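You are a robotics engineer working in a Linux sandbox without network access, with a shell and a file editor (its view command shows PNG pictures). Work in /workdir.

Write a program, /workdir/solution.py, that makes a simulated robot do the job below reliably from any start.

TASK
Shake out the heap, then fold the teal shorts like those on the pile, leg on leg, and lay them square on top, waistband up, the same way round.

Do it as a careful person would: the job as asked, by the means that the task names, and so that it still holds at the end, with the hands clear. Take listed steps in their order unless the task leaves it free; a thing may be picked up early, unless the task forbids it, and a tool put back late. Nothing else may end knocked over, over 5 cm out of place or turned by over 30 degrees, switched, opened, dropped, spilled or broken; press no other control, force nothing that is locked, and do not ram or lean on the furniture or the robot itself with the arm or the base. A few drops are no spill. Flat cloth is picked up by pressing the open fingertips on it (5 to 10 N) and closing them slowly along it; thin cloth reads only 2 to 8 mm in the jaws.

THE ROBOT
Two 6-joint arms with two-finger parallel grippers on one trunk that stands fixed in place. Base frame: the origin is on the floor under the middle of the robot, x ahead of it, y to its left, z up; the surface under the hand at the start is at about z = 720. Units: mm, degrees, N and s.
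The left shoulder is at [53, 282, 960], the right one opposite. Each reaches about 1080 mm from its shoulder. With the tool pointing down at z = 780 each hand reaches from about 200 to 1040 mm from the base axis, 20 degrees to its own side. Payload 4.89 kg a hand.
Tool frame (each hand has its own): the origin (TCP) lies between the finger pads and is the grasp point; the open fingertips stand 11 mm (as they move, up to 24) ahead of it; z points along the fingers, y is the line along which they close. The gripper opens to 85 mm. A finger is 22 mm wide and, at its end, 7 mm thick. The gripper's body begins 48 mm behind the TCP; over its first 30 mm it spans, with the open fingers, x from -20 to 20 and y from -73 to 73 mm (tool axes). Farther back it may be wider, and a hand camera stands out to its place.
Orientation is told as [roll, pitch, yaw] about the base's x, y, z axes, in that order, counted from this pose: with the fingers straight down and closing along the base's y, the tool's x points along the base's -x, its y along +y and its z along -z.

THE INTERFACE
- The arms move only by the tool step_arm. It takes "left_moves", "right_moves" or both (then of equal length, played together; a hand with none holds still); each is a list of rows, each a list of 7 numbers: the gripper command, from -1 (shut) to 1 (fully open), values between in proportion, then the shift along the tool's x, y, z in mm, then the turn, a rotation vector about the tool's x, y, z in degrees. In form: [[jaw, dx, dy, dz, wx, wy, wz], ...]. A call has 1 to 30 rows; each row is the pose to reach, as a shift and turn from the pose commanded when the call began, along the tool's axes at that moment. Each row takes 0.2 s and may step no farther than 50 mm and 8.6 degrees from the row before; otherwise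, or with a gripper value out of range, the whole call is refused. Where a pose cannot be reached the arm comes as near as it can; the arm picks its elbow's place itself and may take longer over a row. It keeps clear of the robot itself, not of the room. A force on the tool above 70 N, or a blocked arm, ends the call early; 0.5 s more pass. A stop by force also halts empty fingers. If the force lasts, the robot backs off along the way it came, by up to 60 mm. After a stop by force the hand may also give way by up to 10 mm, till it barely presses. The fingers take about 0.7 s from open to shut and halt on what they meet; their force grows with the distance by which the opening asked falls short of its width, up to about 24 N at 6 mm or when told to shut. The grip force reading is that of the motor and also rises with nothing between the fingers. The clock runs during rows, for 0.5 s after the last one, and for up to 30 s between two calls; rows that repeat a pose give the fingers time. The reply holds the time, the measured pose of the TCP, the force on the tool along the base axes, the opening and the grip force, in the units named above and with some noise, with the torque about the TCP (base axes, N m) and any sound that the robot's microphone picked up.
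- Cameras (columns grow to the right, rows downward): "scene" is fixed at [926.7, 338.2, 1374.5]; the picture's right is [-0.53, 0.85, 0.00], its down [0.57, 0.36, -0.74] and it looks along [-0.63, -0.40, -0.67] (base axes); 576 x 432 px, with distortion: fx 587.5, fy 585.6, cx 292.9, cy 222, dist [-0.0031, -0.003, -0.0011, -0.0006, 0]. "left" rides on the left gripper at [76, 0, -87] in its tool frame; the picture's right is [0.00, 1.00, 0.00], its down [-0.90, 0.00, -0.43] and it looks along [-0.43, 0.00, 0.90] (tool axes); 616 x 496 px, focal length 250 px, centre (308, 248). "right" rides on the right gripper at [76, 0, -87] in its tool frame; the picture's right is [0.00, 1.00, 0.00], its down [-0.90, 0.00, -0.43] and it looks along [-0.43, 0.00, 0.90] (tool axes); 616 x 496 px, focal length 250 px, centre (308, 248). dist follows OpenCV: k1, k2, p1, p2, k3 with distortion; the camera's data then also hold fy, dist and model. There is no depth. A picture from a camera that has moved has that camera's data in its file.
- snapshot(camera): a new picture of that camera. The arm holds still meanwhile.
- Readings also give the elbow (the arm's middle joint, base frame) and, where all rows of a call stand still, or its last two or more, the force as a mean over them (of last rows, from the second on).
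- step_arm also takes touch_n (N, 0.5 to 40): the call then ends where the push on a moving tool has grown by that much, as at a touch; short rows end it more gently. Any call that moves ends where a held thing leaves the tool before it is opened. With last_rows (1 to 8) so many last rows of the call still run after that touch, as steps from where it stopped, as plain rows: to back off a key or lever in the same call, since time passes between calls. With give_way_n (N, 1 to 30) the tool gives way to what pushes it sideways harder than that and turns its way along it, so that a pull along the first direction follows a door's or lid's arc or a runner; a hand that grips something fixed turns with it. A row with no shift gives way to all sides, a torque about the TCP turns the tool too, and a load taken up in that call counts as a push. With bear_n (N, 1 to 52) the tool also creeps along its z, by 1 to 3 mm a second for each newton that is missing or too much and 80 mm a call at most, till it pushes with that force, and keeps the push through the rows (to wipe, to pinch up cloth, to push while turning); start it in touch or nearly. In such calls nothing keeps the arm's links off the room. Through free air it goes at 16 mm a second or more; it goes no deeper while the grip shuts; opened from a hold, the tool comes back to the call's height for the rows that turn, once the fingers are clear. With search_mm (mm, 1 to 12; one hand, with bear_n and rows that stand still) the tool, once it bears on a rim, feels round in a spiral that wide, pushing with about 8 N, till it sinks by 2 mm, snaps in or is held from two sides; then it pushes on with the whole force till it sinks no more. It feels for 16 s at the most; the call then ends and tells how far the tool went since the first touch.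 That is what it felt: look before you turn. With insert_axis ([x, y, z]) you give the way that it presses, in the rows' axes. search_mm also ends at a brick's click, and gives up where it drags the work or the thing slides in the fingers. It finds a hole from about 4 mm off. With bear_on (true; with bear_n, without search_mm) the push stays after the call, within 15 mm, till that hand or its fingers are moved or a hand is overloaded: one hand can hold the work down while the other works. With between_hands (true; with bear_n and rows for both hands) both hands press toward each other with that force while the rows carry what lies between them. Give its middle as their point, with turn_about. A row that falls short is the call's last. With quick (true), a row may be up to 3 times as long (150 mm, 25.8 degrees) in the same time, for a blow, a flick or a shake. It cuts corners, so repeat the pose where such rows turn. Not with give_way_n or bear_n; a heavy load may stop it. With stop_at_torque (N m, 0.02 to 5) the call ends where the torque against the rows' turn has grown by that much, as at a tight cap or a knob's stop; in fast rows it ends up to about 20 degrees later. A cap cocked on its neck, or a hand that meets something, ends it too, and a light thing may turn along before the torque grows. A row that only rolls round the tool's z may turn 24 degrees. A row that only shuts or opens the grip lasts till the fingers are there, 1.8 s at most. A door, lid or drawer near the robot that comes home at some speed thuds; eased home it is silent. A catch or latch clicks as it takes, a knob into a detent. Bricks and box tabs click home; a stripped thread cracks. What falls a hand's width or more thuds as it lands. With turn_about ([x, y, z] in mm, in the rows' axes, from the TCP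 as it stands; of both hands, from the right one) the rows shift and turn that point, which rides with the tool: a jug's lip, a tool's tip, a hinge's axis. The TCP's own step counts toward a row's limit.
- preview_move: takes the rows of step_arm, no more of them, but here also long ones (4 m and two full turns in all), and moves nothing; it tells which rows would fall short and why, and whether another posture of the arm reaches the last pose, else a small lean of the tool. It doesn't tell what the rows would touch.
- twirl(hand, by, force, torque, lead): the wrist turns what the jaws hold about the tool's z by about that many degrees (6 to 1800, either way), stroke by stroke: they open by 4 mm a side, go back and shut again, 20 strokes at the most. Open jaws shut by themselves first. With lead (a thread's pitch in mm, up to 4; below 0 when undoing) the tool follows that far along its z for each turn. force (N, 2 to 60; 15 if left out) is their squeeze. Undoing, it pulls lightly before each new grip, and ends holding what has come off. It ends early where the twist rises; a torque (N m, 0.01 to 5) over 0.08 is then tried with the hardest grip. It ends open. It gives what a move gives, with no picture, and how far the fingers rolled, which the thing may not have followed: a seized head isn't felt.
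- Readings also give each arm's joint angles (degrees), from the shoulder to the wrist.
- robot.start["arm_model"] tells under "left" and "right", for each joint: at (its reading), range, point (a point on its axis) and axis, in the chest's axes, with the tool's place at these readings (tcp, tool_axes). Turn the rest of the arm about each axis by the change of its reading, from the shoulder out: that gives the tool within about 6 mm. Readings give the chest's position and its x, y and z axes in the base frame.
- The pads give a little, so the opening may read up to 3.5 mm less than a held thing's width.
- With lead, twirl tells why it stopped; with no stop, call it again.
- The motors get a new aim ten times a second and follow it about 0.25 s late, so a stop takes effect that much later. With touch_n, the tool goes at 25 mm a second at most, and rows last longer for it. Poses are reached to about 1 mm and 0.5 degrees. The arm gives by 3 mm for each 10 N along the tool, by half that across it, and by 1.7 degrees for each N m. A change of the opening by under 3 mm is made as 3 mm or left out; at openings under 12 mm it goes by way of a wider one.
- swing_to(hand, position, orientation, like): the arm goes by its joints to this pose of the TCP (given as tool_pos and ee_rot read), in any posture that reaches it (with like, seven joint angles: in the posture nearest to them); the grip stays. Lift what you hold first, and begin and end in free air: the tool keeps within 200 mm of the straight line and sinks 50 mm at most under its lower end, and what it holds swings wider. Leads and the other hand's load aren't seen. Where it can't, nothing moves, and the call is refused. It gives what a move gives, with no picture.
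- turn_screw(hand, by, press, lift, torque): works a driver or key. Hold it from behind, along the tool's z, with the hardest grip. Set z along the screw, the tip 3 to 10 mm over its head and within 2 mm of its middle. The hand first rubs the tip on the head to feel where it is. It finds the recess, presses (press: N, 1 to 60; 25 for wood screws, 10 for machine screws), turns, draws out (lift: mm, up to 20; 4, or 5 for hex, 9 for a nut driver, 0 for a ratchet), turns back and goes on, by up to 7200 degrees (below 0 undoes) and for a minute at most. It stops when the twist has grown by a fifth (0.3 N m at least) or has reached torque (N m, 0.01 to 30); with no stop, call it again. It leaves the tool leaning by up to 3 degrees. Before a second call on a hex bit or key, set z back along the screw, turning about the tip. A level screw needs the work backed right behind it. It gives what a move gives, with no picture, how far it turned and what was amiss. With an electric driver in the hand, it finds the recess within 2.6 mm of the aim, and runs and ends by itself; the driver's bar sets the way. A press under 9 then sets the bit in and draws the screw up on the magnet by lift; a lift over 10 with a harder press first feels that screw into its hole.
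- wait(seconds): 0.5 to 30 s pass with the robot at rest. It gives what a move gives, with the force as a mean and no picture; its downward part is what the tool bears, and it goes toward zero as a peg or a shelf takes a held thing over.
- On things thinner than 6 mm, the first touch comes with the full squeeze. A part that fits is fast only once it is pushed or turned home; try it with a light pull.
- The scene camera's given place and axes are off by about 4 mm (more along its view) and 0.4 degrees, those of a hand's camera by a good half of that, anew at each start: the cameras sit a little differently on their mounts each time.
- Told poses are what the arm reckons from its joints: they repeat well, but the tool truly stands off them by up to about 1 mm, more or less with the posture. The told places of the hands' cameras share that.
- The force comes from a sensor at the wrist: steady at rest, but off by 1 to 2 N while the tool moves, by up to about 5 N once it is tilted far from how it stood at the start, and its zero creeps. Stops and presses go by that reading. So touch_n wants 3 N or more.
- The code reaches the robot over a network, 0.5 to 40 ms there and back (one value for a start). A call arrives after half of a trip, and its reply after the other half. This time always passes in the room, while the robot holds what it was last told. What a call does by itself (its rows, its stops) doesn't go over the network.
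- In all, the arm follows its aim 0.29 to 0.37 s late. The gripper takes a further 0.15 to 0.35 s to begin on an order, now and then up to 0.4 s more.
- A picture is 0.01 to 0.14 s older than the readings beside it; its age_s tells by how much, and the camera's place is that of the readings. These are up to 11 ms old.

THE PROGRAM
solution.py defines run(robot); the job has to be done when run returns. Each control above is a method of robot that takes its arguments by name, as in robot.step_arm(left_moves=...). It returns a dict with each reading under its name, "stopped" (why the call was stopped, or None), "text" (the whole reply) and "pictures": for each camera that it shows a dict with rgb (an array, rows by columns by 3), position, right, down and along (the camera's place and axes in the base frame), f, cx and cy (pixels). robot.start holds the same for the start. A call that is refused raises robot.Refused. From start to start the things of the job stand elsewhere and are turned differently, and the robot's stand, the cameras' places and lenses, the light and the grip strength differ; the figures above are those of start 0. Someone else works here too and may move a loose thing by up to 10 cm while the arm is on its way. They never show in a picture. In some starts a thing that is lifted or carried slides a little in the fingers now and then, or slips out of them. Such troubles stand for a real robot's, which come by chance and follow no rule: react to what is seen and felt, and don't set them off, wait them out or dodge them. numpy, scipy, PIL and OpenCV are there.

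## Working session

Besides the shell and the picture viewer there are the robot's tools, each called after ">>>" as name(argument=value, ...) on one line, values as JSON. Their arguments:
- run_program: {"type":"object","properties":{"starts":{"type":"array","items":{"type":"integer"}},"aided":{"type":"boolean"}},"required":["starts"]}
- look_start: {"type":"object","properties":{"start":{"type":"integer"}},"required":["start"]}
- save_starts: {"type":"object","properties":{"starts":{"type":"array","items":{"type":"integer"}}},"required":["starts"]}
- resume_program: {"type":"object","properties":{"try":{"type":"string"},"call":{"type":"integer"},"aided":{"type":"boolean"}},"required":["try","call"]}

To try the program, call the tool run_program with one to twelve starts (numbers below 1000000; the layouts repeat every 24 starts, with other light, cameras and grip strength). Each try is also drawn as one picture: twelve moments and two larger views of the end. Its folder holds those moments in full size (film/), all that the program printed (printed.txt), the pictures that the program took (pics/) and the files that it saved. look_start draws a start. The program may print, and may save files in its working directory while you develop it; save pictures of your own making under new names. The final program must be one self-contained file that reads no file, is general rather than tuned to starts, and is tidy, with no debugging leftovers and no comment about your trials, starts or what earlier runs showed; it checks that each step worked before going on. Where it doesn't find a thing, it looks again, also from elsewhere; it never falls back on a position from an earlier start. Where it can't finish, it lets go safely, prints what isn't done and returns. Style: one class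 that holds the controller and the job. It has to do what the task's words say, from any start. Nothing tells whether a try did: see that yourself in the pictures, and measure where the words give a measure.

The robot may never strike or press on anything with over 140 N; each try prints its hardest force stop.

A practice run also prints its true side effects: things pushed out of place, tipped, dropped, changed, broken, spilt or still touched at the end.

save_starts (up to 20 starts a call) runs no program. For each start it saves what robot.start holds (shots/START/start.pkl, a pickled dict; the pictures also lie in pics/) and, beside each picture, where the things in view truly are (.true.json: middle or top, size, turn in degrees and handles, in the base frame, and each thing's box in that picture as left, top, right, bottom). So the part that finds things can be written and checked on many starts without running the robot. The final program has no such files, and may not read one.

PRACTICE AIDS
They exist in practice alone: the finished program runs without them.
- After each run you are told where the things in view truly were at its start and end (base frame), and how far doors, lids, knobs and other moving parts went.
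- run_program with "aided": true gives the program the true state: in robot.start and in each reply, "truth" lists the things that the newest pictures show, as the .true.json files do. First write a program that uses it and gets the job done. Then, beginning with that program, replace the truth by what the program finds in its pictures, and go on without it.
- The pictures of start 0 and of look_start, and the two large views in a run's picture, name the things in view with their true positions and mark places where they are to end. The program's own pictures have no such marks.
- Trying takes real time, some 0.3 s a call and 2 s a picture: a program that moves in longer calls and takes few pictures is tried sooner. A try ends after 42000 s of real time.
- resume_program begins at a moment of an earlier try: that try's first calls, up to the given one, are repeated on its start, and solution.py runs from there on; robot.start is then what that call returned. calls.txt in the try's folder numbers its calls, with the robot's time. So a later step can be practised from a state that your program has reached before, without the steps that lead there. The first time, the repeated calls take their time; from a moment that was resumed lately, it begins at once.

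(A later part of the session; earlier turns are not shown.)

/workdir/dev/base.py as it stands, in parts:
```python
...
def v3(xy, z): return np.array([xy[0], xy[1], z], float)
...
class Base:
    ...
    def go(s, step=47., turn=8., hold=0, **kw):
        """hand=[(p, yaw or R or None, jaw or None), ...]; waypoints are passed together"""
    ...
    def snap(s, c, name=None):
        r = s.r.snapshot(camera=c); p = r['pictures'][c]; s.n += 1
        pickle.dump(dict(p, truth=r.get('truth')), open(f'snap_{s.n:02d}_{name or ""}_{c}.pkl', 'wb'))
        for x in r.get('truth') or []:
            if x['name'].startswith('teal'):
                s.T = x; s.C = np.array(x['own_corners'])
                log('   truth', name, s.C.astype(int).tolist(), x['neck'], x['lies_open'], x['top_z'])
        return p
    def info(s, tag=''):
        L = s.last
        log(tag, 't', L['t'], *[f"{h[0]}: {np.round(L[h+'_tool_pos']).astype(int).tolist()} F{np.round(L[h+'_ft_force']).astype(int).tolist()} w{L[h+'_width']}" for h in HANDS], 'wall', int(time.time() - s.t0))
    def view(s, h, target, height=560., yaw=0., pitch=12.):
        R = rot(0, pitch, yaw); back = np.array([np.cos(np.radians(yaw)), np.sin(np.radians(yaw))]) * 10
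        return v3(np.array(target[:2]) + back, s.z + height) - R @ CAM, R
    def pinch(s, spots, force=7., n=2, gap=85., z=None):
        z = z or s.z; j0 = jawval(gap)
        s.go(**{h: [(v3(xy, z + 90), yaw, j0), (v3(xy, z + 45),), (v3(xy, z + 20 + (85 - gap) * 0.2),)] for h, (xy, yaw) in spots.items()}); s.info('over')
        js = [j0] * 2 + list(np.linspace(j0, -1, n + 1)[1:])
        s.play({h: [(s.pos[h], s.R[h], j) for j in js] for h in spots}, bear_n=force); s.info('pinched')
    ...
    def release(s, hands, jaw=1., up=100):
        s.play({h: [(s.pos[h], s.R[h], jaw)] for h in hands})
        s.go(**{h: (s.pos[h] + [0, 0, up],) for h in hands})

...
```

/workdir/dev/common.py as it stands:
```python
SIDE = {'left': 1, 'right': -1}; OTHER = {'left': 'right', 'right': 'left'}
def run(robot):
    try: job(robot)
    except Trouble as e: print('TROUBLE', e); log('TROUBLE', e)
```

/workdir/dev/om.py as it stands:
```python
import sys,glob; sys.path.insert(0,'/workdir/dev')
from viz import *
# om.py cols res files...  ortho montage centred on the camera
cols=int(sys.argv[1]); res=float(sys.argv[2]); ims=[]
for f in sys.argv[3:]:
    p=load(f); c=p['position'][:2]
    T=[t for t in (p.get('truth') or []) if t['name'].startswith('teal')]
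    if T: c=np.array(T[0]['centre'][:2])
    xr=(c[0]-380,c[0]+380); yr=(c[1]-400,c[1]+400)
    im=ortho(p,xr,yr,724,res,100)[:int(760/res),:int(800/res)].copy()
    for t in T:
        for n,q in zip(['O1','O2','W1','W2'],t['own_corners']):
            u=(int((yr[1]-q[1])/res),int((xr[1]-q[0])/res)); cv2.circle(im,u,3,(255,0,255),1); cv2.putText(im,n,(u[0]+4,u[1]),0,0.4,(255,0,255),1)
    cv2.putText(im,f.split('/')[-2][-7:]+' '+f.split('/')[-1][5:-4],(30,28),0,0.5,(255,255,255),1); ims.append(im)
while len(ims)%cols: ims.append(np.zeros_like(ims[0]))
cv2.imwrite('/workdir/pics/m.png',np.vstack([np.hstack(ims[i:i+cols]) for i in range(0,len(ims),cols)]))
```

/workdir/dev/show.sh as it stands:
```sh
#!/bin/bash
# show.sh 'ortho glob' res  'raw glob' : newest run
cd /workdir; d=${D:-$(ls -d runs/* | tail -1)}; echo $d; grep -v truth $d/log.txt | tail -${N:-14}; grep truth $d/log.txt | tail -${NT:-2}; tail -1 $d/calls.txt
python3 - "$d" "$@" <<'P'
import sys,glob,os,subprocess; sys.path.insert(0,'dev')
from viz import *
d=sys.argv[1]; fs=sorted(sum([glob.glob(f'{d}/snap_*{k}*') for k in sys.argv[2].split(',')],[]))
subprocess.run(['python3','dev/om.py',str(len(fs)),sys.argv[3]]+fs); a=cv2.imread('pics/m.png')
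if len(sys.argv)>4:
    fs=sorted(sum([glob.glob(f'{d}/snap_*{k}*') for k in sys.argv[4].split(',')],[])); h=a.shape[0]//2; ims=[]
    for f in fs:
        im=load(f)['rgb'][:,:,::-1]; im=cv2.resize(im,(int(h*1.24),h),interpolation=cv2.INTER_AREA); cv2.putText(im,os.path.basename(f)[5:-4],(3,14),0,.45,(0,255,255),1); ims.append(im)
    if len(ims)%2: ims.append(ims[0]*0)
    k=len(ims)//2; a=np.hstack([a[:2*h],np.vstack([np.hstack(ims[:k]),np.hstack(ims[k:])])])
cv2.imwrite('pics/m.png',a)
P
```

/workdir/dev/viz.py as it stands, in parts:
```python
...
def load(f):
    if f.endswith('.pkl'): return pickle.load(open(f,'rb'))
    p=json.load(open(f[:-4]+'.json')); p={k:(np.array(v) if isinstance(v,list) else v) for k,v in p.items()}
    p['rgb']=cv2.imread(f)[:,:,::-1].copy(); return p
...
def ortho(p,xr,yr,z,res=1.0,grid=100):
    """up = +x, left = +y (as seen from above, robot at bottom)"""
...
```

```bash
cd /workdir && dev/show.sh flat_left 1.1 pinch,hang,laid,flat_scene
```

```text
runs/012_start11
over t 131.1 l: [594, 372, 743] F[0, 1, 1] w70.5 r: [573, 165, 742] F[0, 0, 0] w70.5 wall 13
pinched t 135.6 l: [595, 372, 748] F[-2, 0, 8] w8.4 r: [573, 166, 748] F[-2, 2, 9] w7.2 wall 57
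up t 137.8 l: [594, 373, 1047] F[0, 0, 0] w8.4 r: [573, 166, 1046] F[0, 0, -2] w7.2 wall 78
laid t 141.5 l: [713, 361, 762] F[-1, 0, 1] w8.4 r: [693, 152, 761] F[-1, 1, 1] w7.2 wall 108
end t 150.6 l: [626, 250, 1066] F[0, 0, 1] w85.2 r: [451, -299, 1099] F[0, 0, -1] w85.2 wall 124
   truth flat [[585, 430, 721], [542, 432, 728], [474, 334, 731], [480, 334, 736]] [453.0, 152.0, 737.0] 0.3 756.0
   truth flat [[585, 430, 721], [542, 432, 728], [474, 334, 731], [480, 334, 736]] [453.0, 152.0, 737.0] 0.3 756.0
88 150.7 s snapshot
```

View /workdir/pics/m.png

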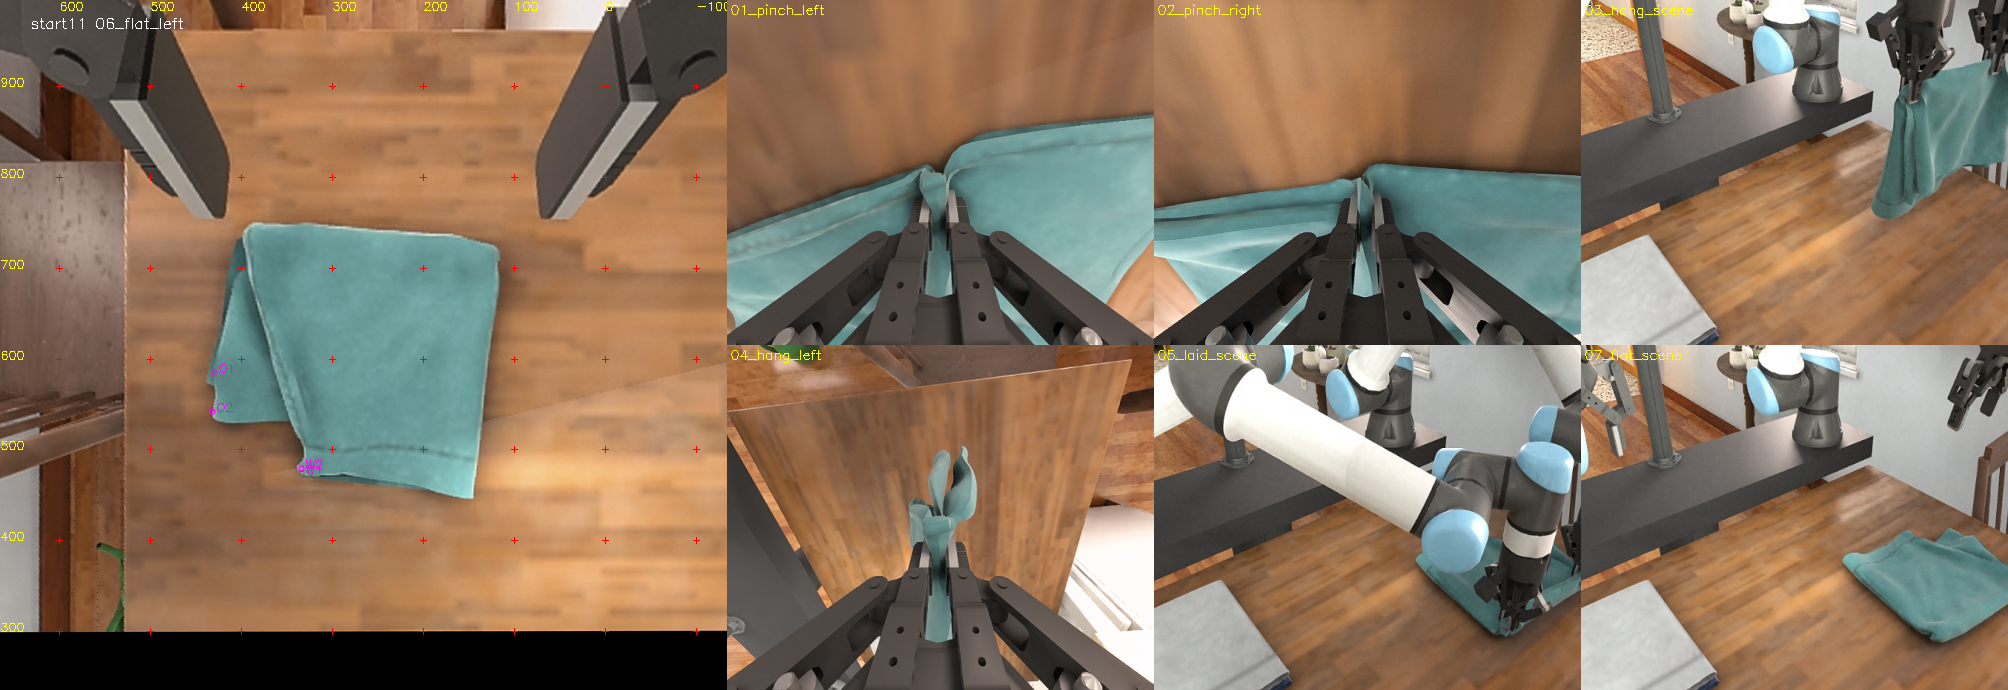

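```bash
cd /workdir && ls runs/012_start11/film runs/012_start11/pics; python3 - <<'P'
import sys; sys.path.insert(0,'dev')
from viz import *
a=load('runs/012_start11/snap_07_flat_scene.pkl'); print([t for t in a['truth']])
a=a['rgb'][210:400,340:576,::-1]; a=cv2.resize(a,None,fx=3.5,fy=3.5,interpolation=cv2.INTER_CUBIC)
b=load('runs/012_start11/snap_03_hang_scene.pkl')['rgb'][90:280,340:576,::-1]; b=cv2.resize(b,None,fx=3.5,fy=3.5,interpolation=cv2.INTER_CUBIC)
cv2.imwrite('pics/m.png',np.hstack([a,b]))
P
```

```text
runs/012_start11/film:
00_101s.png
01_107s.png
02_113s.png
03_113s.png
04_122s.png
05_131s.png
06_138s.png
07_142s.png
08_151s.png
09_151s.png
10_151s.png
11_151s.png

runs/012_start11/pics:
093_left.json
093_left.png
098_left.json
098_left.png
099_right.json
099_right.png
101_scene.json
101_scene.png
102_left.json
102_left.png
104_scene.json
104_scene.png
110_left.json
110_left.png
111_scene.json
111_scene.png
[{'name': 'teal shorts', 'centre': [615.0, 266.0, 730.0], 'corners': [[453.0, 152.0, 737.0], [715.0, 126.0, 743.0], [734.0, 401.0, 734.0], [542.0, 432.0, 728.0]], 'top_z': 756.0, 'own_corners': [[585.0, 430.0, 721.0], [542.0, 432.0, 728.0], [474.0, 334.0, 731.0], [480.0, 334.0, 736.0]], 'lies_open': 0.3, 'neck': [453.0, 152.0, 737.0]}, {'name': 'folded grey shorts', 'centre': [393.0, -359.0, 744.0], 'size': [317.0, 278.0, 16.0], 'yaw': -90.0, 'tilt': 0, 'foot_top_z': [736.0, 752.0]}, {'name': 'folded blue shorts', 'centre': [382.0, -365.0, 728.0], 'size': [317.0, 278.0, 16.0], 'yaw': -91.0, 'tilt': 0, 'foot_top_z': [717.0, 738.0]}]
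```

View /workdir/pics/m.png

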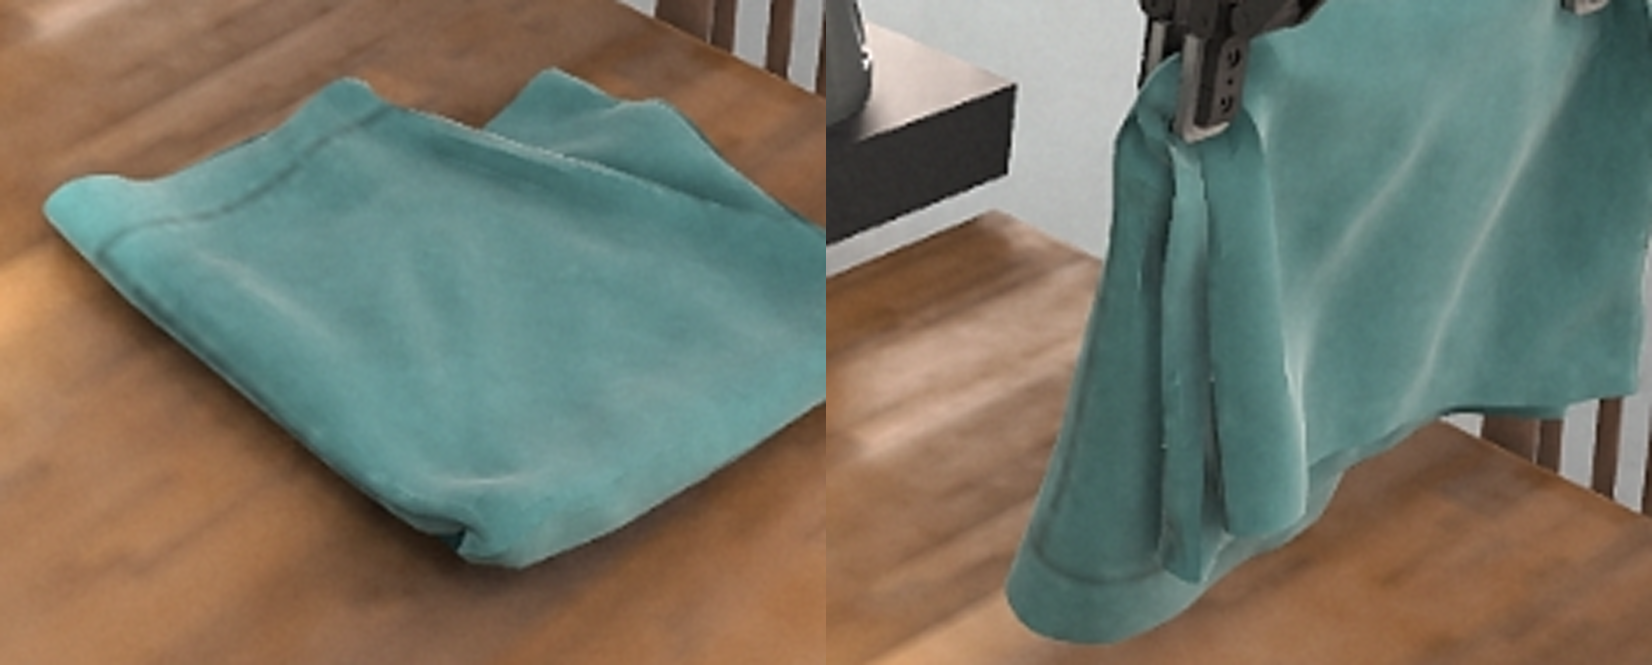

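View /workdir/runs/012_start11/film.png

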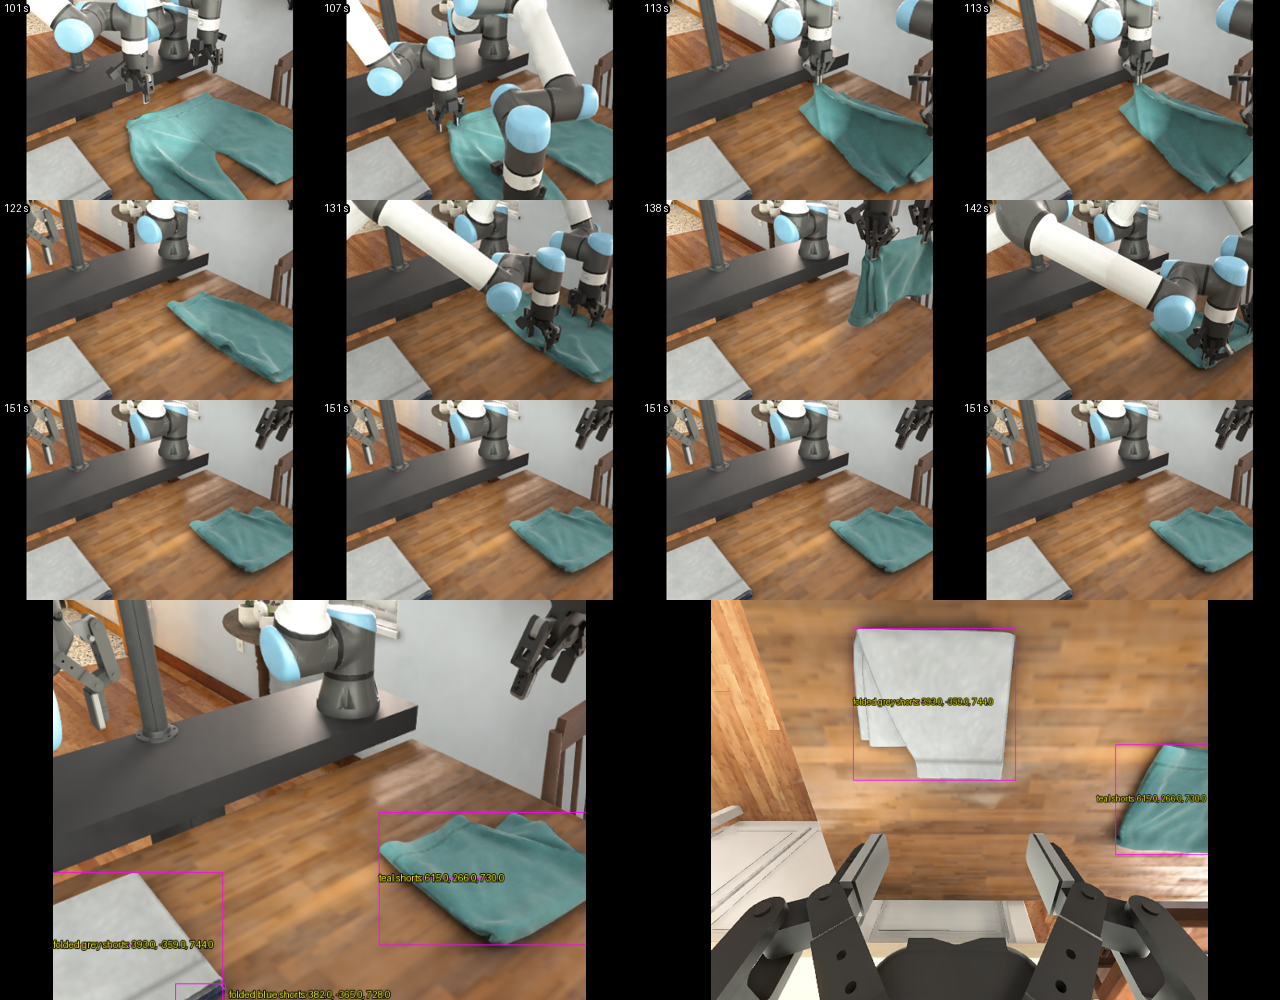

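```bash
cd /workdir && cat > dev/e10.py <<'E'
def job(robot):
    b = Base(robot)
    A = {'left': np.array([585, 272.])}
    b.go(left=(np.array([600, 300, 950.]), -96.))
    b.pinch({'left': (A['left'], -96.)}, gap=85., n=1, force=8)
    b.snap('left', 'pinch')
    at = lambda dx, z: {k: (v3(A[k] + dx * np.array([0.995, -0.1]), z),) for k in A}
    b.go(**at(0, 1050)); b.info('up'); b.snap('scene', 'hang'); b.snap('left', 'hang')
    path = [at(-190, 1030), at(-60, 900), at(60, 800), at(120, 765)]
    b.go(**{k: [w[k] for w in path] for k in A}); b.info('laid'); b.snap('scene', 'laid')
    b.release(['left'])
    b.go(left=(np.array([700, 300, 1100.]), 0.)); b.go(left=b.view('left', [560, 250], 450)); b.snap('left', 'flat'); b.snap('scene', 'flat'); b.info('end')
E
cat dev/base.py dev/common.py dev/e10.py > solution.py
```

```text
(no output)
```

>>> resume_program(try="011_start11", call=72, aided=true)

```text
start 11: the program ran to its end; ended at 147 s after 15 calls; force stops 0; side effects: none; picture: runs/013_start11/film.png
truly, at the start (base frame, mm): teal shorts middle [621.0, -25.0, 752.0], its own corners (two of the hem, then the upper outer ends) [[630.0, 23.0, 721.0], [519.0, 11.0, 721.0], [505.0, -104.0, 725.0], [644.0, -123.0, 723.0]], the middle of its top edge [543.0, -53.0, 721.0], 18% lying open; folded grey shorts middle [393.0, -359.0, 744.0], turned -90.0 degrees; folded blue shorts middle [382.0, -365.0, 728.0], turned -91.0 degrees
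truly, at the end (base frame, mm): teal shorts middle [619.0, 267.0, 737.0], its own corners (two of the hem, then the upper outer ends) [[681.0, 338.0, 726.0], [534.0, 354.0, 725.0], [508.0, 353.0, 730.0], [492.0, 346.0, 732.0]], the middle of its top edge [449.0, 176.0, 732.0], 25% lying open; folded grey shorts middle [393.0, -359.0, 744.0], turned -90.0 degrees; folded blue shorts middle [382.0, -365.0, 728.0], turned -91.0 degrees
```

```bash
cd /workdir && dev/show.sh flat_left 1.4 pinch,hang,laid,flat_scene
```

```text
runs/013_start11
over t 129.3 l: [584, 271, 740] F[0, 0, 1] w85.2 r: [451, -300, 1097] F[0, 1, 0] w85.2 wall 4
pinched t 133.2 l: [585, 271, 748] F[-1, 0, 10] w12.3 r: [451, -300, 1097] F[-1, 1, 0] w85.2 wall 38
up t 135.4 l: [586, 271, 1046] F[-1, 1, -2] w7.5 r: [451, -300, 1097] F[0, 0, -1] w85.2 wall 56
laid t 139.1 l: [703, 260, 761] F[-1, 1, 2] w7.5 r: [451, -300, 1097] F[0, 0, 0] w85.2 wall 90
end t 146.5 l: [627, 248, 1065] F[0, 0, 0] w85.2 r: [451, -300, 1097] F[0, 0, 0] w85.2 wall 109
   truth flat [[681, 338, 726], [534, 354, 725], [508, 353, 730], [492, 346, 732]] [449.0, 176.0, 732.0] 0.25 782.0
   truth flat [[681, 338, 726], [534, 354, 725], [508, 353, 730], [492, 346, 732]] [449.0, 176.0, 732.0] 0.25 782.0
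87 146.5 s snapshot
```

View /workdir/pics/m.png

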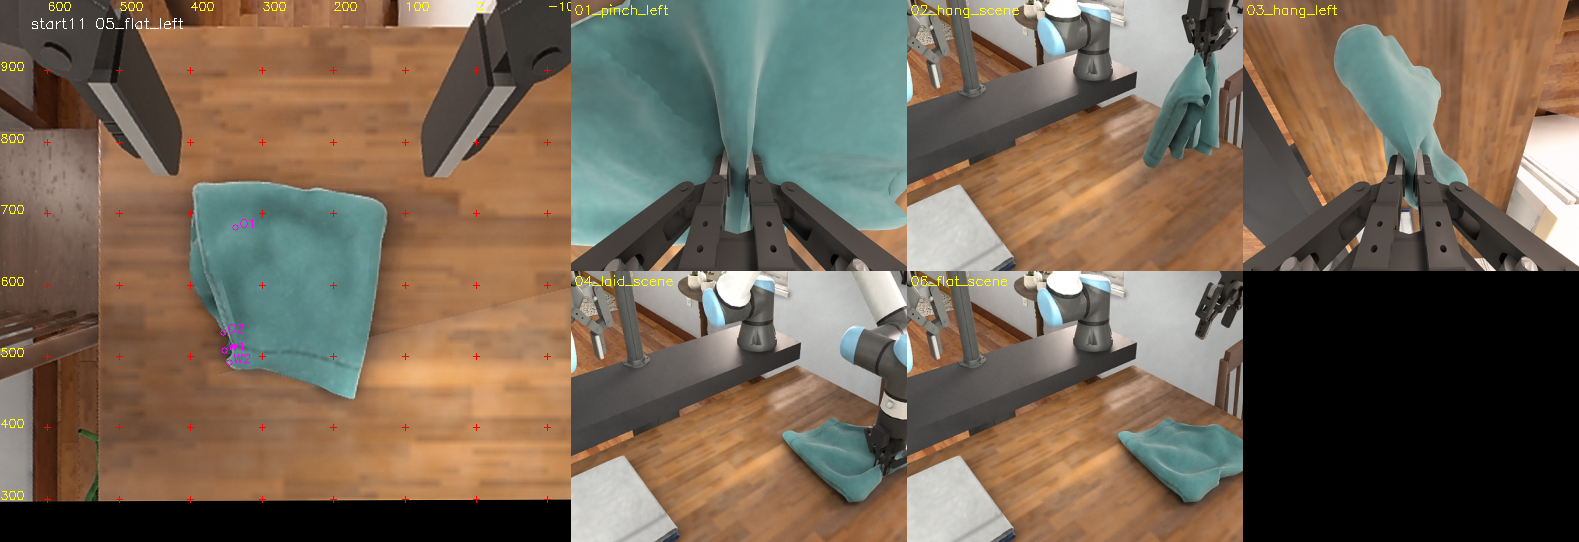

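```bash
cd /workdir && ls runs/009*/snap_*laid* runs/007*/snap_*laid* 2>/dev/null; python3 dev/om.py 4 2.0 runs/009*/snap_*laid* runs/010_start11/snap_*flat*; head -c 2500 runs/008_start0/log.txt; cat dev/e5.py | head -30
```

```text
runs/007_start0/snap_04_laid1_left.pkl
runs/007_start10/snap_04_laid1_left.pkl
runs/007_start20/snap_04_laid1_left.pkl
runs/007_start23/snap_04_laid1_left.pkl
runs/007_start5/snap_04_laid1_left.pkl
runs/007_start8/snap_04_laid1_left.pkl
runs/009_start11/snap_17_laid_left.pkl
runs/009_start2/snap_17_laid_left.pkl
runs/009_start4/snap_13_laid_left.pkl
{'stopped': None, 'text': 'every row is in reach', 'every row is in reach': ''}
near -700 0 every row is in reach
near -700 90 right hand would fall short: row 12, 13, 14, 15, 16 (row 12: joint 6 at its end (1 is at the shoulder); short by 15.0 mm and 0.0 degrees; another posture of the arm reaches the last pose)
near -700 -90 every row is in reach
near -700 150 right hand would fall short: row 1, 2, 3, 4, 5, 6, 7, 8, 9, 10, 11, 12, 13, 14, 15, 16 (row 1: joint 6 at its end (1 is at the shoulder); short by 56.0 mm and 19.0 degrees; another posture of the arm reaches the last pose)
near -500 0 right hand would fall short: row 6, 7, 8, 9, 10, 11, 12, 13, 14, 15, 16 (row 6: the arm would meet the robot's body; short by 8.0 mm and 0.0 degrees; no clear posture reaches the last pose from here)
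near -500 90 right hand would fall short: row 6, 7, 8, 9, 10, 11, 12, 13, 14, 15, 16 (row 6: the arm would meet the robot's body; short by 8.0 mm and 0.0 degrees; no clear posture reaches the last pose from here)
near -500 -90 right hand would fall short: row 6, 7, 8, 9, 10, 11, 12, 13, 14, 15, 16 (row 6: the arm would meet the robot's body; short by 8.0 mm and 0.0 degrees; no clear posture reaches the last pose from here)
near -500 150 right hand would fall short: row 1, 2, 3, 4, 5, 6, 7, 8, 9, 10, 11, 12, 13, 14, 15, 16 (row 1: joint 6 at its end (1 is at the shoulder); short by 6.0 mm and 3.0 degrees; no clear posture reaches the last pose from here)
near -300 0 right hand would fall short: row 7, 8, 9, 10, 11, 12, 13, 14, 15, 16 (row 7: the arm would meet the robot's body; short by 12.0 mm and 0.0 degrees; no clear posture reaches the last pose from here)
near -300 90 right hand would fall short: row 7, 8, 9, 10, 11, 12, 13, 14, 15, 16 (row 7: the arm would meet the robot's body; short by 12.0 mm and 0.0 degrees; no clear posture reaches the last pose from here)
near -300 -90 right hand would fall short: row 7, 8, 9, 10, 11, 12, 13, 14, 15, 16 (row 7: the arm would meet the robot's body; short by 12.0 mm and 0.0 degrees; no clear posture reaches the last pose from here)
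near -300 150 right hand would fall short: row 7, 8, 9, 10, 11, 12, 13, 14, 15, 16 (row 7: the arm would meet the robot's body; short by 12.0 mm and 0.0 degrees; no clear posture reaches the last pose from here)
near -100 0 right hand would fall short: row 14, 15, 16 (row 14: the arm would meet the robot's body; short by 23.0 mm and 0.0 degrees; no clear posture reaches the last pose from here)
near -1def run(robot):
    b = Base(robot); out = open('log.txt', 'w')
    def prev(h, poses):
        rows = [[1., *map(float, b.R[h].T @ (np.array(p, float) - b.pos[h])), *map(float, Rot.from_matrix(b.R[h].T @ R).as_rotvec(degrees=True))] for p, R in poses]
        try: r = robot.preview_move(**{h + '_moves': rows})
        except robot.Refused as e: return {'text': 'refused ' + str(e)}
        return r
    b.go(left=(np.array([450, 650, 1100.]), 0.), right=(np.array([550, -300, 1100.]), 0.))
    r = prev('right', [([550, -100, 1000], rot())]); print({k: v for k, v in r.items() if k != 'pictures'}, file=out)
    for y in (-700, -500, -300, -100, 100, 300):
        for yaw in (0, 90, -90, 150):
            r = prev('right', [([480, y, 900], rot(0, 0, yaw))] + [([x, y, 745], rot(0, 0, yaw)) for x in range(400, 100, -20)])
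            print('near', y, yaw, r['text'][:420].replace('\n', ' | '), file=out)
    for hd in (45, 65, 85):
        for dip in (10, 30):
            for z in (900, 1200):
                R = rot(0, -(90 - dip), hd); d = R[:, 2] * [1, 1, 0]; tip = np.array([600, 0, z])
                r = prev('right', [(tip - unit(d) * k, R) for k in (150, 0, 150, 250, 300, 350, 400)])
                print('side', hd, dip, z, r['text'][:420].replace('\n', ' | '), file=out)
    for p in ([600, 0, 1500], [600, 0, 1600], [550, 0, 1700], [550, 150, 1600]):
        R = b.pose('right', np.array(p, float), 40.)
        r = prev('right', [(p, R)]); print('top', p, R[:, 2].round(2), r['text'][:420].replace('\n', ' | '), file=out)
    out.close()
```

View /workdir/pics/m.png

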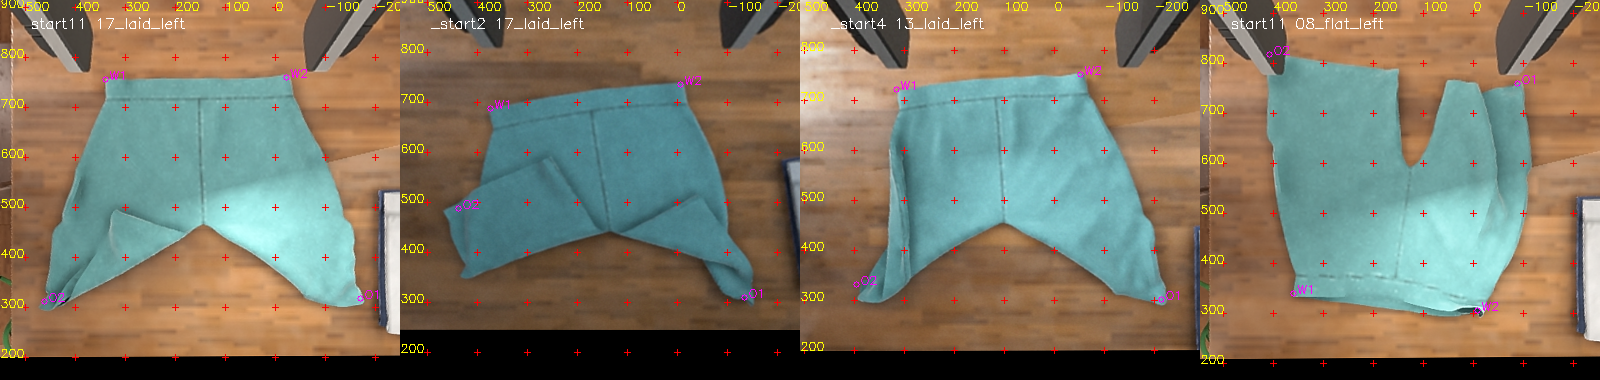

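```bash
cd /workdir && cat > dev/e11.py <<'E'
def job(robot):
    b = Base(robot)
    H = np.array([t for t in robot.start['truth'] if 'teal' in t['name']][0]['centre'])
    if not hasattr(b, 'x'): pickle.dump(robot.start, open('start.pkl', 'wb'))
    b.go(left=b.view('left', [520, H[1] + 300], 620, yaw=-90, pitch=15), right=b.view('right', [470, H[1] - 330], 600, pitch=12))
    b.snap('left', 'a'); b.snap('right', 'a')
    b.go(left=b.view('left', [660, H[1] + 420], 620, yaw=-90, pitch=12), right=b.view('right', [610, H[1] - 210], 600, pitch=16))
    b.snap('left', 'b'); b.snap('right', 'b')
E
cat dev/base.py dev/common.py dev/e11.py > solution.py
```

```text
(no output)
```

>>> run_program(starts=[24,25,26,27,28,29,30,31,32,33,34,35], aided=true)

```text
start 24: the program ran to its end; ended at 5 s after 4 calls; force stops 0; side effects: none; picture: runs/014_start24/film.png
truly, at the start (base frame, mm): teal shorts middle [591.0, 151.0, 752.0], its own corners (two of the hem, then the upper outer ends) [[582.0, 199.0, 721.0], [483.0, 148.0, 721.0], [512.0, 36.0, 725.0], [648.0, 69.0, 723.0]], the middle of its top edge [529.0, 97.0, 721.0], 18% lying open; folded grey shorts middle [417.0, -249.0, 744.0], turned -74.0 degrees; folded blue shorts middle [404.0, -245.0, 728.0], turned -75.0 degrees
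truly, at the end (base frame, mm): teal shorts middle [591.0, 151.0, 752.0], its own corners (two of the hem, then the upper outer ends) [[582.0, 199.0, 721.0], [483.0, 148.0, 721.0], [512.0, 36.0, 725.0], [648.0, 69.0, 723.0]], the middle of its top edge [529.0, 97.0, 721.0], 18% lying open
TROUBLE None['right hand out of reach, approached as far as the arm can: row 4 (row 4: joint 3 at its end (1 is at the shoulder); short by 21.0 mm and 1.0 degrees)']

start 25: the program ran to its end; ended at 6 s after 6 calls; force stops 0; side effects: none; picture: runs/014_start25/film.png
truly, at the start (base frame, mm): teal shorts middle [766.0, -14.0, 752.0], its own corners (two of the hem, then the upper outer ends) [[776.0, 34.0, 721.0], [665.0, 25.0, 721.0], [648.0, -89.0, 725.0], [786.0, -112.0, 723.0]], the middle of its top edge [687.0, -39.0, 721.0], 18% lying open; folded grey shorts middle [599.0, -413.0, 744.0], turned -98.0 degrees; folded blue shorts middle [588.0, -410.0, 728.0], turned -99.0 degrees
truly, at the end (base frame, mm): teal shorts middle [766.0, -14.0, 752.0], its own corners (two of the hem, then the upper outer ends) [[776.0, 34.0, 721.0], [665.0, 25.0, 721.0], [648.0, -89.0, 725.0], [786.0, -112.0, 723.0]], the middle of its top edge [687.0, -39.0, 721.0], 18% lying open

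start 26: the program ran to its end; ended at 5 s after 6 calls; force stops 0; side effects: none; picture: runs/014_start26/film.png
truly, at the start (base frame, mm): teal shorts middle [632.0, 51.0, 752.0], its own corners (two of the hem, then the upper outer ends) [[652.0, 97.0, 721.0], [541.0, 110.0, 721.0], [502.0, 1.0, 725.0], [633.0, -48.0, 723.0]], the middle of its top edge [550.0, 42.0, 721.0], 18% lying open; folded grey shorts middle [473.0, -381.0, 744.0], turned -81.0 degrees; folded blue shorts middle [464.0, -381.0, 728.0], turned -82.0 degrees
truly, at the end (base frame, mm): teal shorts middle [632.0, 51.0, 752.0], its own corners (two of the hem, then the upper outer ends) [[652.0, 97.0, 721.0], [541.0, 110.0, 721.0], [502.0, 1.0, 725.0], [633.0, -48.0, 723.0]], the middle of its top edge [550.0, 42.0, 721.0], 18% lying open

start 27: the program ran to its end; ended at 4 s after 4 calls; force stops 0; side effects: none; picture: runs/014_start27/film.png
truly, at the start (base frame, mm): teal shorts middle [543.0, 215.0, 752.0], its own corners (two of the hem, then the upper outer ends) [[573.0, 254.0, 721.0], [469.0, 294.0, 721.0], [405.0, 197.0, 725.0], [520.0, 118.0, 723.0]], the middle of its top edge [462.0, 226.0, 721.0], 18% lying open; folded grey shorts middle [409.0, -184.0, 744.0], turned -85.0 degrees; folded blue shorts middle [400.0, -186.0, 728.0], turned -86.0 degrees
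truly, at the end (base frame, mm): teal shorts middle [543.0, 215.0, 752.0], its own corners (two of the hem, then the upper outer ends) [[573.0, 254.0, 721.0], [469.0, 294.0, 721.0], [405.0, 197.0, 725.0], [520.0, 118.0, 723.0]], the middle of its top edge [462.0, 226.0, 721.0], 18% lying open
TROUBLE None['right hand out of reach, approached as far as the arm can: row 3 (row 3: joint 3 at its end (1 is at the shoulder); short by 5.0 mm and 0.0 degrees)']

start 28: the program ran to its end; ended at 5 s after 6 calls; force stops 0; side effects: none; picture: runs/014_start28/film.png
truly, at the start (base frame, mm): teal shorts middle [577.0, 3.0, 752.0], its own corners (two of the hem, then the upper outer ends) [[582.0, 53.0, 721.0], [473.0, 32.0, 721.0], [469.0, -84.0, 725.0], [608.0, -92.0, 723.0]], the middle of its top edge [502.0, -30.0, 721.0], 18% lying open; folded grey shorts middle [309.0, -433.0, 744.0], turned -89.0 degrees; folded blue shorts middle [298.0, -438.0, 728.0], turned -90.0 degrees
truly, at the end (base frame, mm): teal shorts middle [577.0, 3.0, 752.0], its own corners (two of the hem, then the upper outer ends) [[582.0, 53.0, 721.0], [473.0, 32.0, 721.0], [469.0, -84.0, 725.0], [608.0, -92.0, 723.0]], the middle of its top edge [502.0, -30.0, 721.0], 18% lying open

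start 29: the program ran to its end; ended at 6 s after 6 calls; force stops 0; side effects: none; picture: runs/014_start29/film.png
truly, at the start (base frame, mm): teal shorts middle [551.0, -5.0, 752.0], its own corners (two of the hem, then the upper outer ends) [[552.0, 45.0, 721.0], [445.0, 16.0, 721.0], [448.0, -99.0, 725.0], [588.0, -98.0, 723.0]], the middle of its top edge [478.0, -43.0, 721.0], 18% lying open; folded grey shorts middle [339.0, -402.0, 744.0], turned -93.0 degrees; folded blue shorts middle [327.0, -405.0, 728.0], turned -95.0 degrees
truly, at the end (base frame, mm): teal shorts middle [551.0, -5.0, 752.0], its own corners (two of the hem, then the upper outer ends) [[552.0, 45.0, 721.0], [445.0, 16.0, 721.0], [448.0, -99.0, 725.0], [588.0, -98.0, 723.0]], the middle of its top edge [478.0, -43.0, 721.0], 18% lying open

start 30: the program ran to its end; ended at 6 s after 6 calls; force stops 0; side effects: none; picture: runs/014_start30/film.png
truly, at the start (base frame, mm): teal shorts middle [668.0, 41.0, 752.0], its own corners (two of the hem, then the upper outer ends) [[695.0, 82.0, 721.0], [588.0, 115.0, 721.0], [531.0, 14.0, 725.0], [651.0, -58.0, 723.0]], the middle of its top edge [585.0, 46.0, 721.0], 18% lying open; folded grey shorts middle [501.0, -356.0, 744.0], turned -79.0 degrees; folded blue shorts middle [493.0, -355.0, 728.0], turned -80.0 degrees
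truly, at the end (base frame, mm): teal shorts middle [668.0, 41.0, 752.0], its own corners (two of the hem, then the upper outer ends) [[695.0, 82.0, 721.0], [588.0, 115.0, 721.0], [531.0, 14.0, 725.0], [651.0, -58.0, 723.0]], the middle of its top edge [585.0, 46.0, 721.0], 18% lying open

start 31: the program ran to its end; ended at 5 s after 6 calls; force stops 0; side effects: none; picture: runs/014_start31/film.png
truly, at the start (base frame, mm): teal shorts middle [567.0, -66.0, 752.0], its own corners (two of the hem, then the upper outer ends) [[585.0, -20.0, 721.0], [474.0, -10.0, 721.0], [438.0, -120.0, 725.0], [570.0, -166.0, 723.0]], the middle of its top edge [485.0, -77.0, 721.0], 18% lying open; folded grey shorts middle [373.0, -434.0, 744.0], turned -88.0 degrees; folded blue shorts middle [363.0, -438.0, 728.0], turned -89.0 degrees
truly, at the end (base frame, mm): teal shorts middle [567.0, -66.0, 752.0], its own corners (two of the hem, then the upper outer ends) [[585.0, -20.0, 721.0], [474.0, -10.0, 721.0], [438.0, -120.0, 725.0], [570.0, -166.0, 723.0]], the middle of its top edge [485.0, -77.0, 721.0], 18% lying open

start 32: the program ran to its end; ended at 5 s after 6 calls; force stops 0; side effects: none; picture: runs/014_start32/film.png
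truly, at the start (base frame, mm): teal shorts middle [562.0, 11.0, 752.0], its own corners (two of the hem, then the upper outer ends) [[571.0, 59.0, 721.0], [460.0, 48.0, 721.0], [445.0, -67.0, 725.0], [584.0, -87.0, 723.0]], the middle of its top edge [483.0, -16.0, 721.0], 18% lying open; folded grey shorts middle [366.0, -404.0, 744.0], turned -91.0 degrees; folded blue shorts middle [355.0, -410.0, 728.0], turned -92.0 degrees
truly, at the end (base frame, mm): teal shorts middle [562.0, 11.0, 752.0], its own corners (two of the hem, then the upper outer ends) [[571.0, 59.0, 721.0], [460.0, 48.0, 721.0], [445.0, -67.0, 725.0], [584.0, -87.0, 723.0]], the middle of its top edge [483.0, -16.0, 721.0], 18% lying open

start 33: the program ran to its end; ended at 5 s after 6 calls; force stops 0; side effects: none; picture: runs/014_start33/film.png
truly, at the start (base frame, mm): teal shorts middle [534.0, -93.0, 752.0], its own corners (two of the hem, then the upper outer ends) [[554.0, -47.0, 721.0], [443.0, -34.0, 721.0], [404.0, -143.0, 725.0], [535.0, -192.0, 723.0]], the middle of its top edge [452.0, -102.0, 721.0], 18% lying open; folded grey shorts middle [417.0, -421.0, 744.0], turned -101.0 degrees; folded blue shorts middle [409.0, -416.0, 728.0], turned -102.0 degrees
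truly, at the end (base frame, mm): teal shorts middle [534.0, -93.0, 752.0], its own corners (two of the hem, then the upper outer ends) [[554.0, -47.0, 721.0], [443.0, -34.0, 721.0], [404.0, -143.0, 725.0], [535.0, -192.0, 723.0]], the middle of its top edge [452.0, -102.0, 721.0], 18% lying open

start 34: the program ran to its end; ended at 5 s after 4 calls; force stops 0; side effects: none; picture: runs/014_start34/film.png
truly, at the start (base frame, mm): teal shorts middle [561.0, 138.0, 752.0], its own corners (two of the hem, then the upper outer ends) [[575.0, 185.0, 721.0], [463.0, 186.0, 721.0], [437.0, 73.0, 725.0], [573.0, 39.0, 723.0]], the middle of its top edge [480.0, 119.0, 721.0], 18% lying open; folded grey shorts middle [366.0, -259.0, 744.0], turned -76.0 degrees; folded blue shorts middle [356.0, -256.0, 728.0], turned -77.0 degrees
truly, at the end (base frame, mm): teal shorts middle [561.0, 138.0, 752.0], its own corners (two of the hem, then the upper outer ends) [[575.0, 185.0, 721.0], [463.0, 186.0, 721.0], [437.0, 73.0, 725.0], [573.0, 39.0, 723.0]], the middle of its top edge [480.0, 119.0, 721.0], 18% lying open
TROUBLE None['right hand out of reach, approached as far as the arm can: row 4 (row 4: joint 3 at its end (1 is at the shoulder); short by 15.0 mm and 0.0 degrees)']

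start 35: the program ran to its end; ended at 5 s after 6 calls; force stops 0; side effects: none; picture: runs/014_start35/film.png
truly, at the start (base frame, mm): teal shorts middle [621.0, -25.0, 752.0], its own corners (two of the hem, then the upper outer ends) [[630.0, 23.0, 721.0], [519.0, 11.0, 721.0], [505.0, -104.0, 725.0], [644.0, -123.0, 723.0]], the middle of its top edge [543.0, -53.0, 721.0], 18% lying open; folded grey shorts middle [393.0, -359.0, 744.0], turned -90.0 degrees; folded blue shorts middle [382.0, -365.0, 728.0], turned -91.0 degrees
truly, at the end (base frame, mm): teal shorts middle [621.0, -25.0, 752.0], its own corners (two of the hem, then the upper outer ends) [[630.0, 23.0, 721.0], [519.0, 11.0, 721.0], [505.0, -104.0, 725.0], [644.0, -123.0, 723.0]], the middle of its top edge [543.0, -53.0, 721.0], 18% lying open
```

```bash
cd /workdir && python3 - <<'P'
import sys,glob; sys.path.insert(0,'dev')
from viz import *
rows=[]
for s in (25,28,30,33):
    ims=[]
    for f in ('01_a_left','03_b_left','02_a_right','04_b_right'):
        p=load(f'runs/014_start{s}/snap_{f}.pkl'); ims.append(ortho(p,(0,1300),(-850,850),720,4,200))
    rows.append(np.hstack(ims))
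cv2.imwrite('pics/m.png',np.vstack(rows))
P
```

```text
(no output)
```

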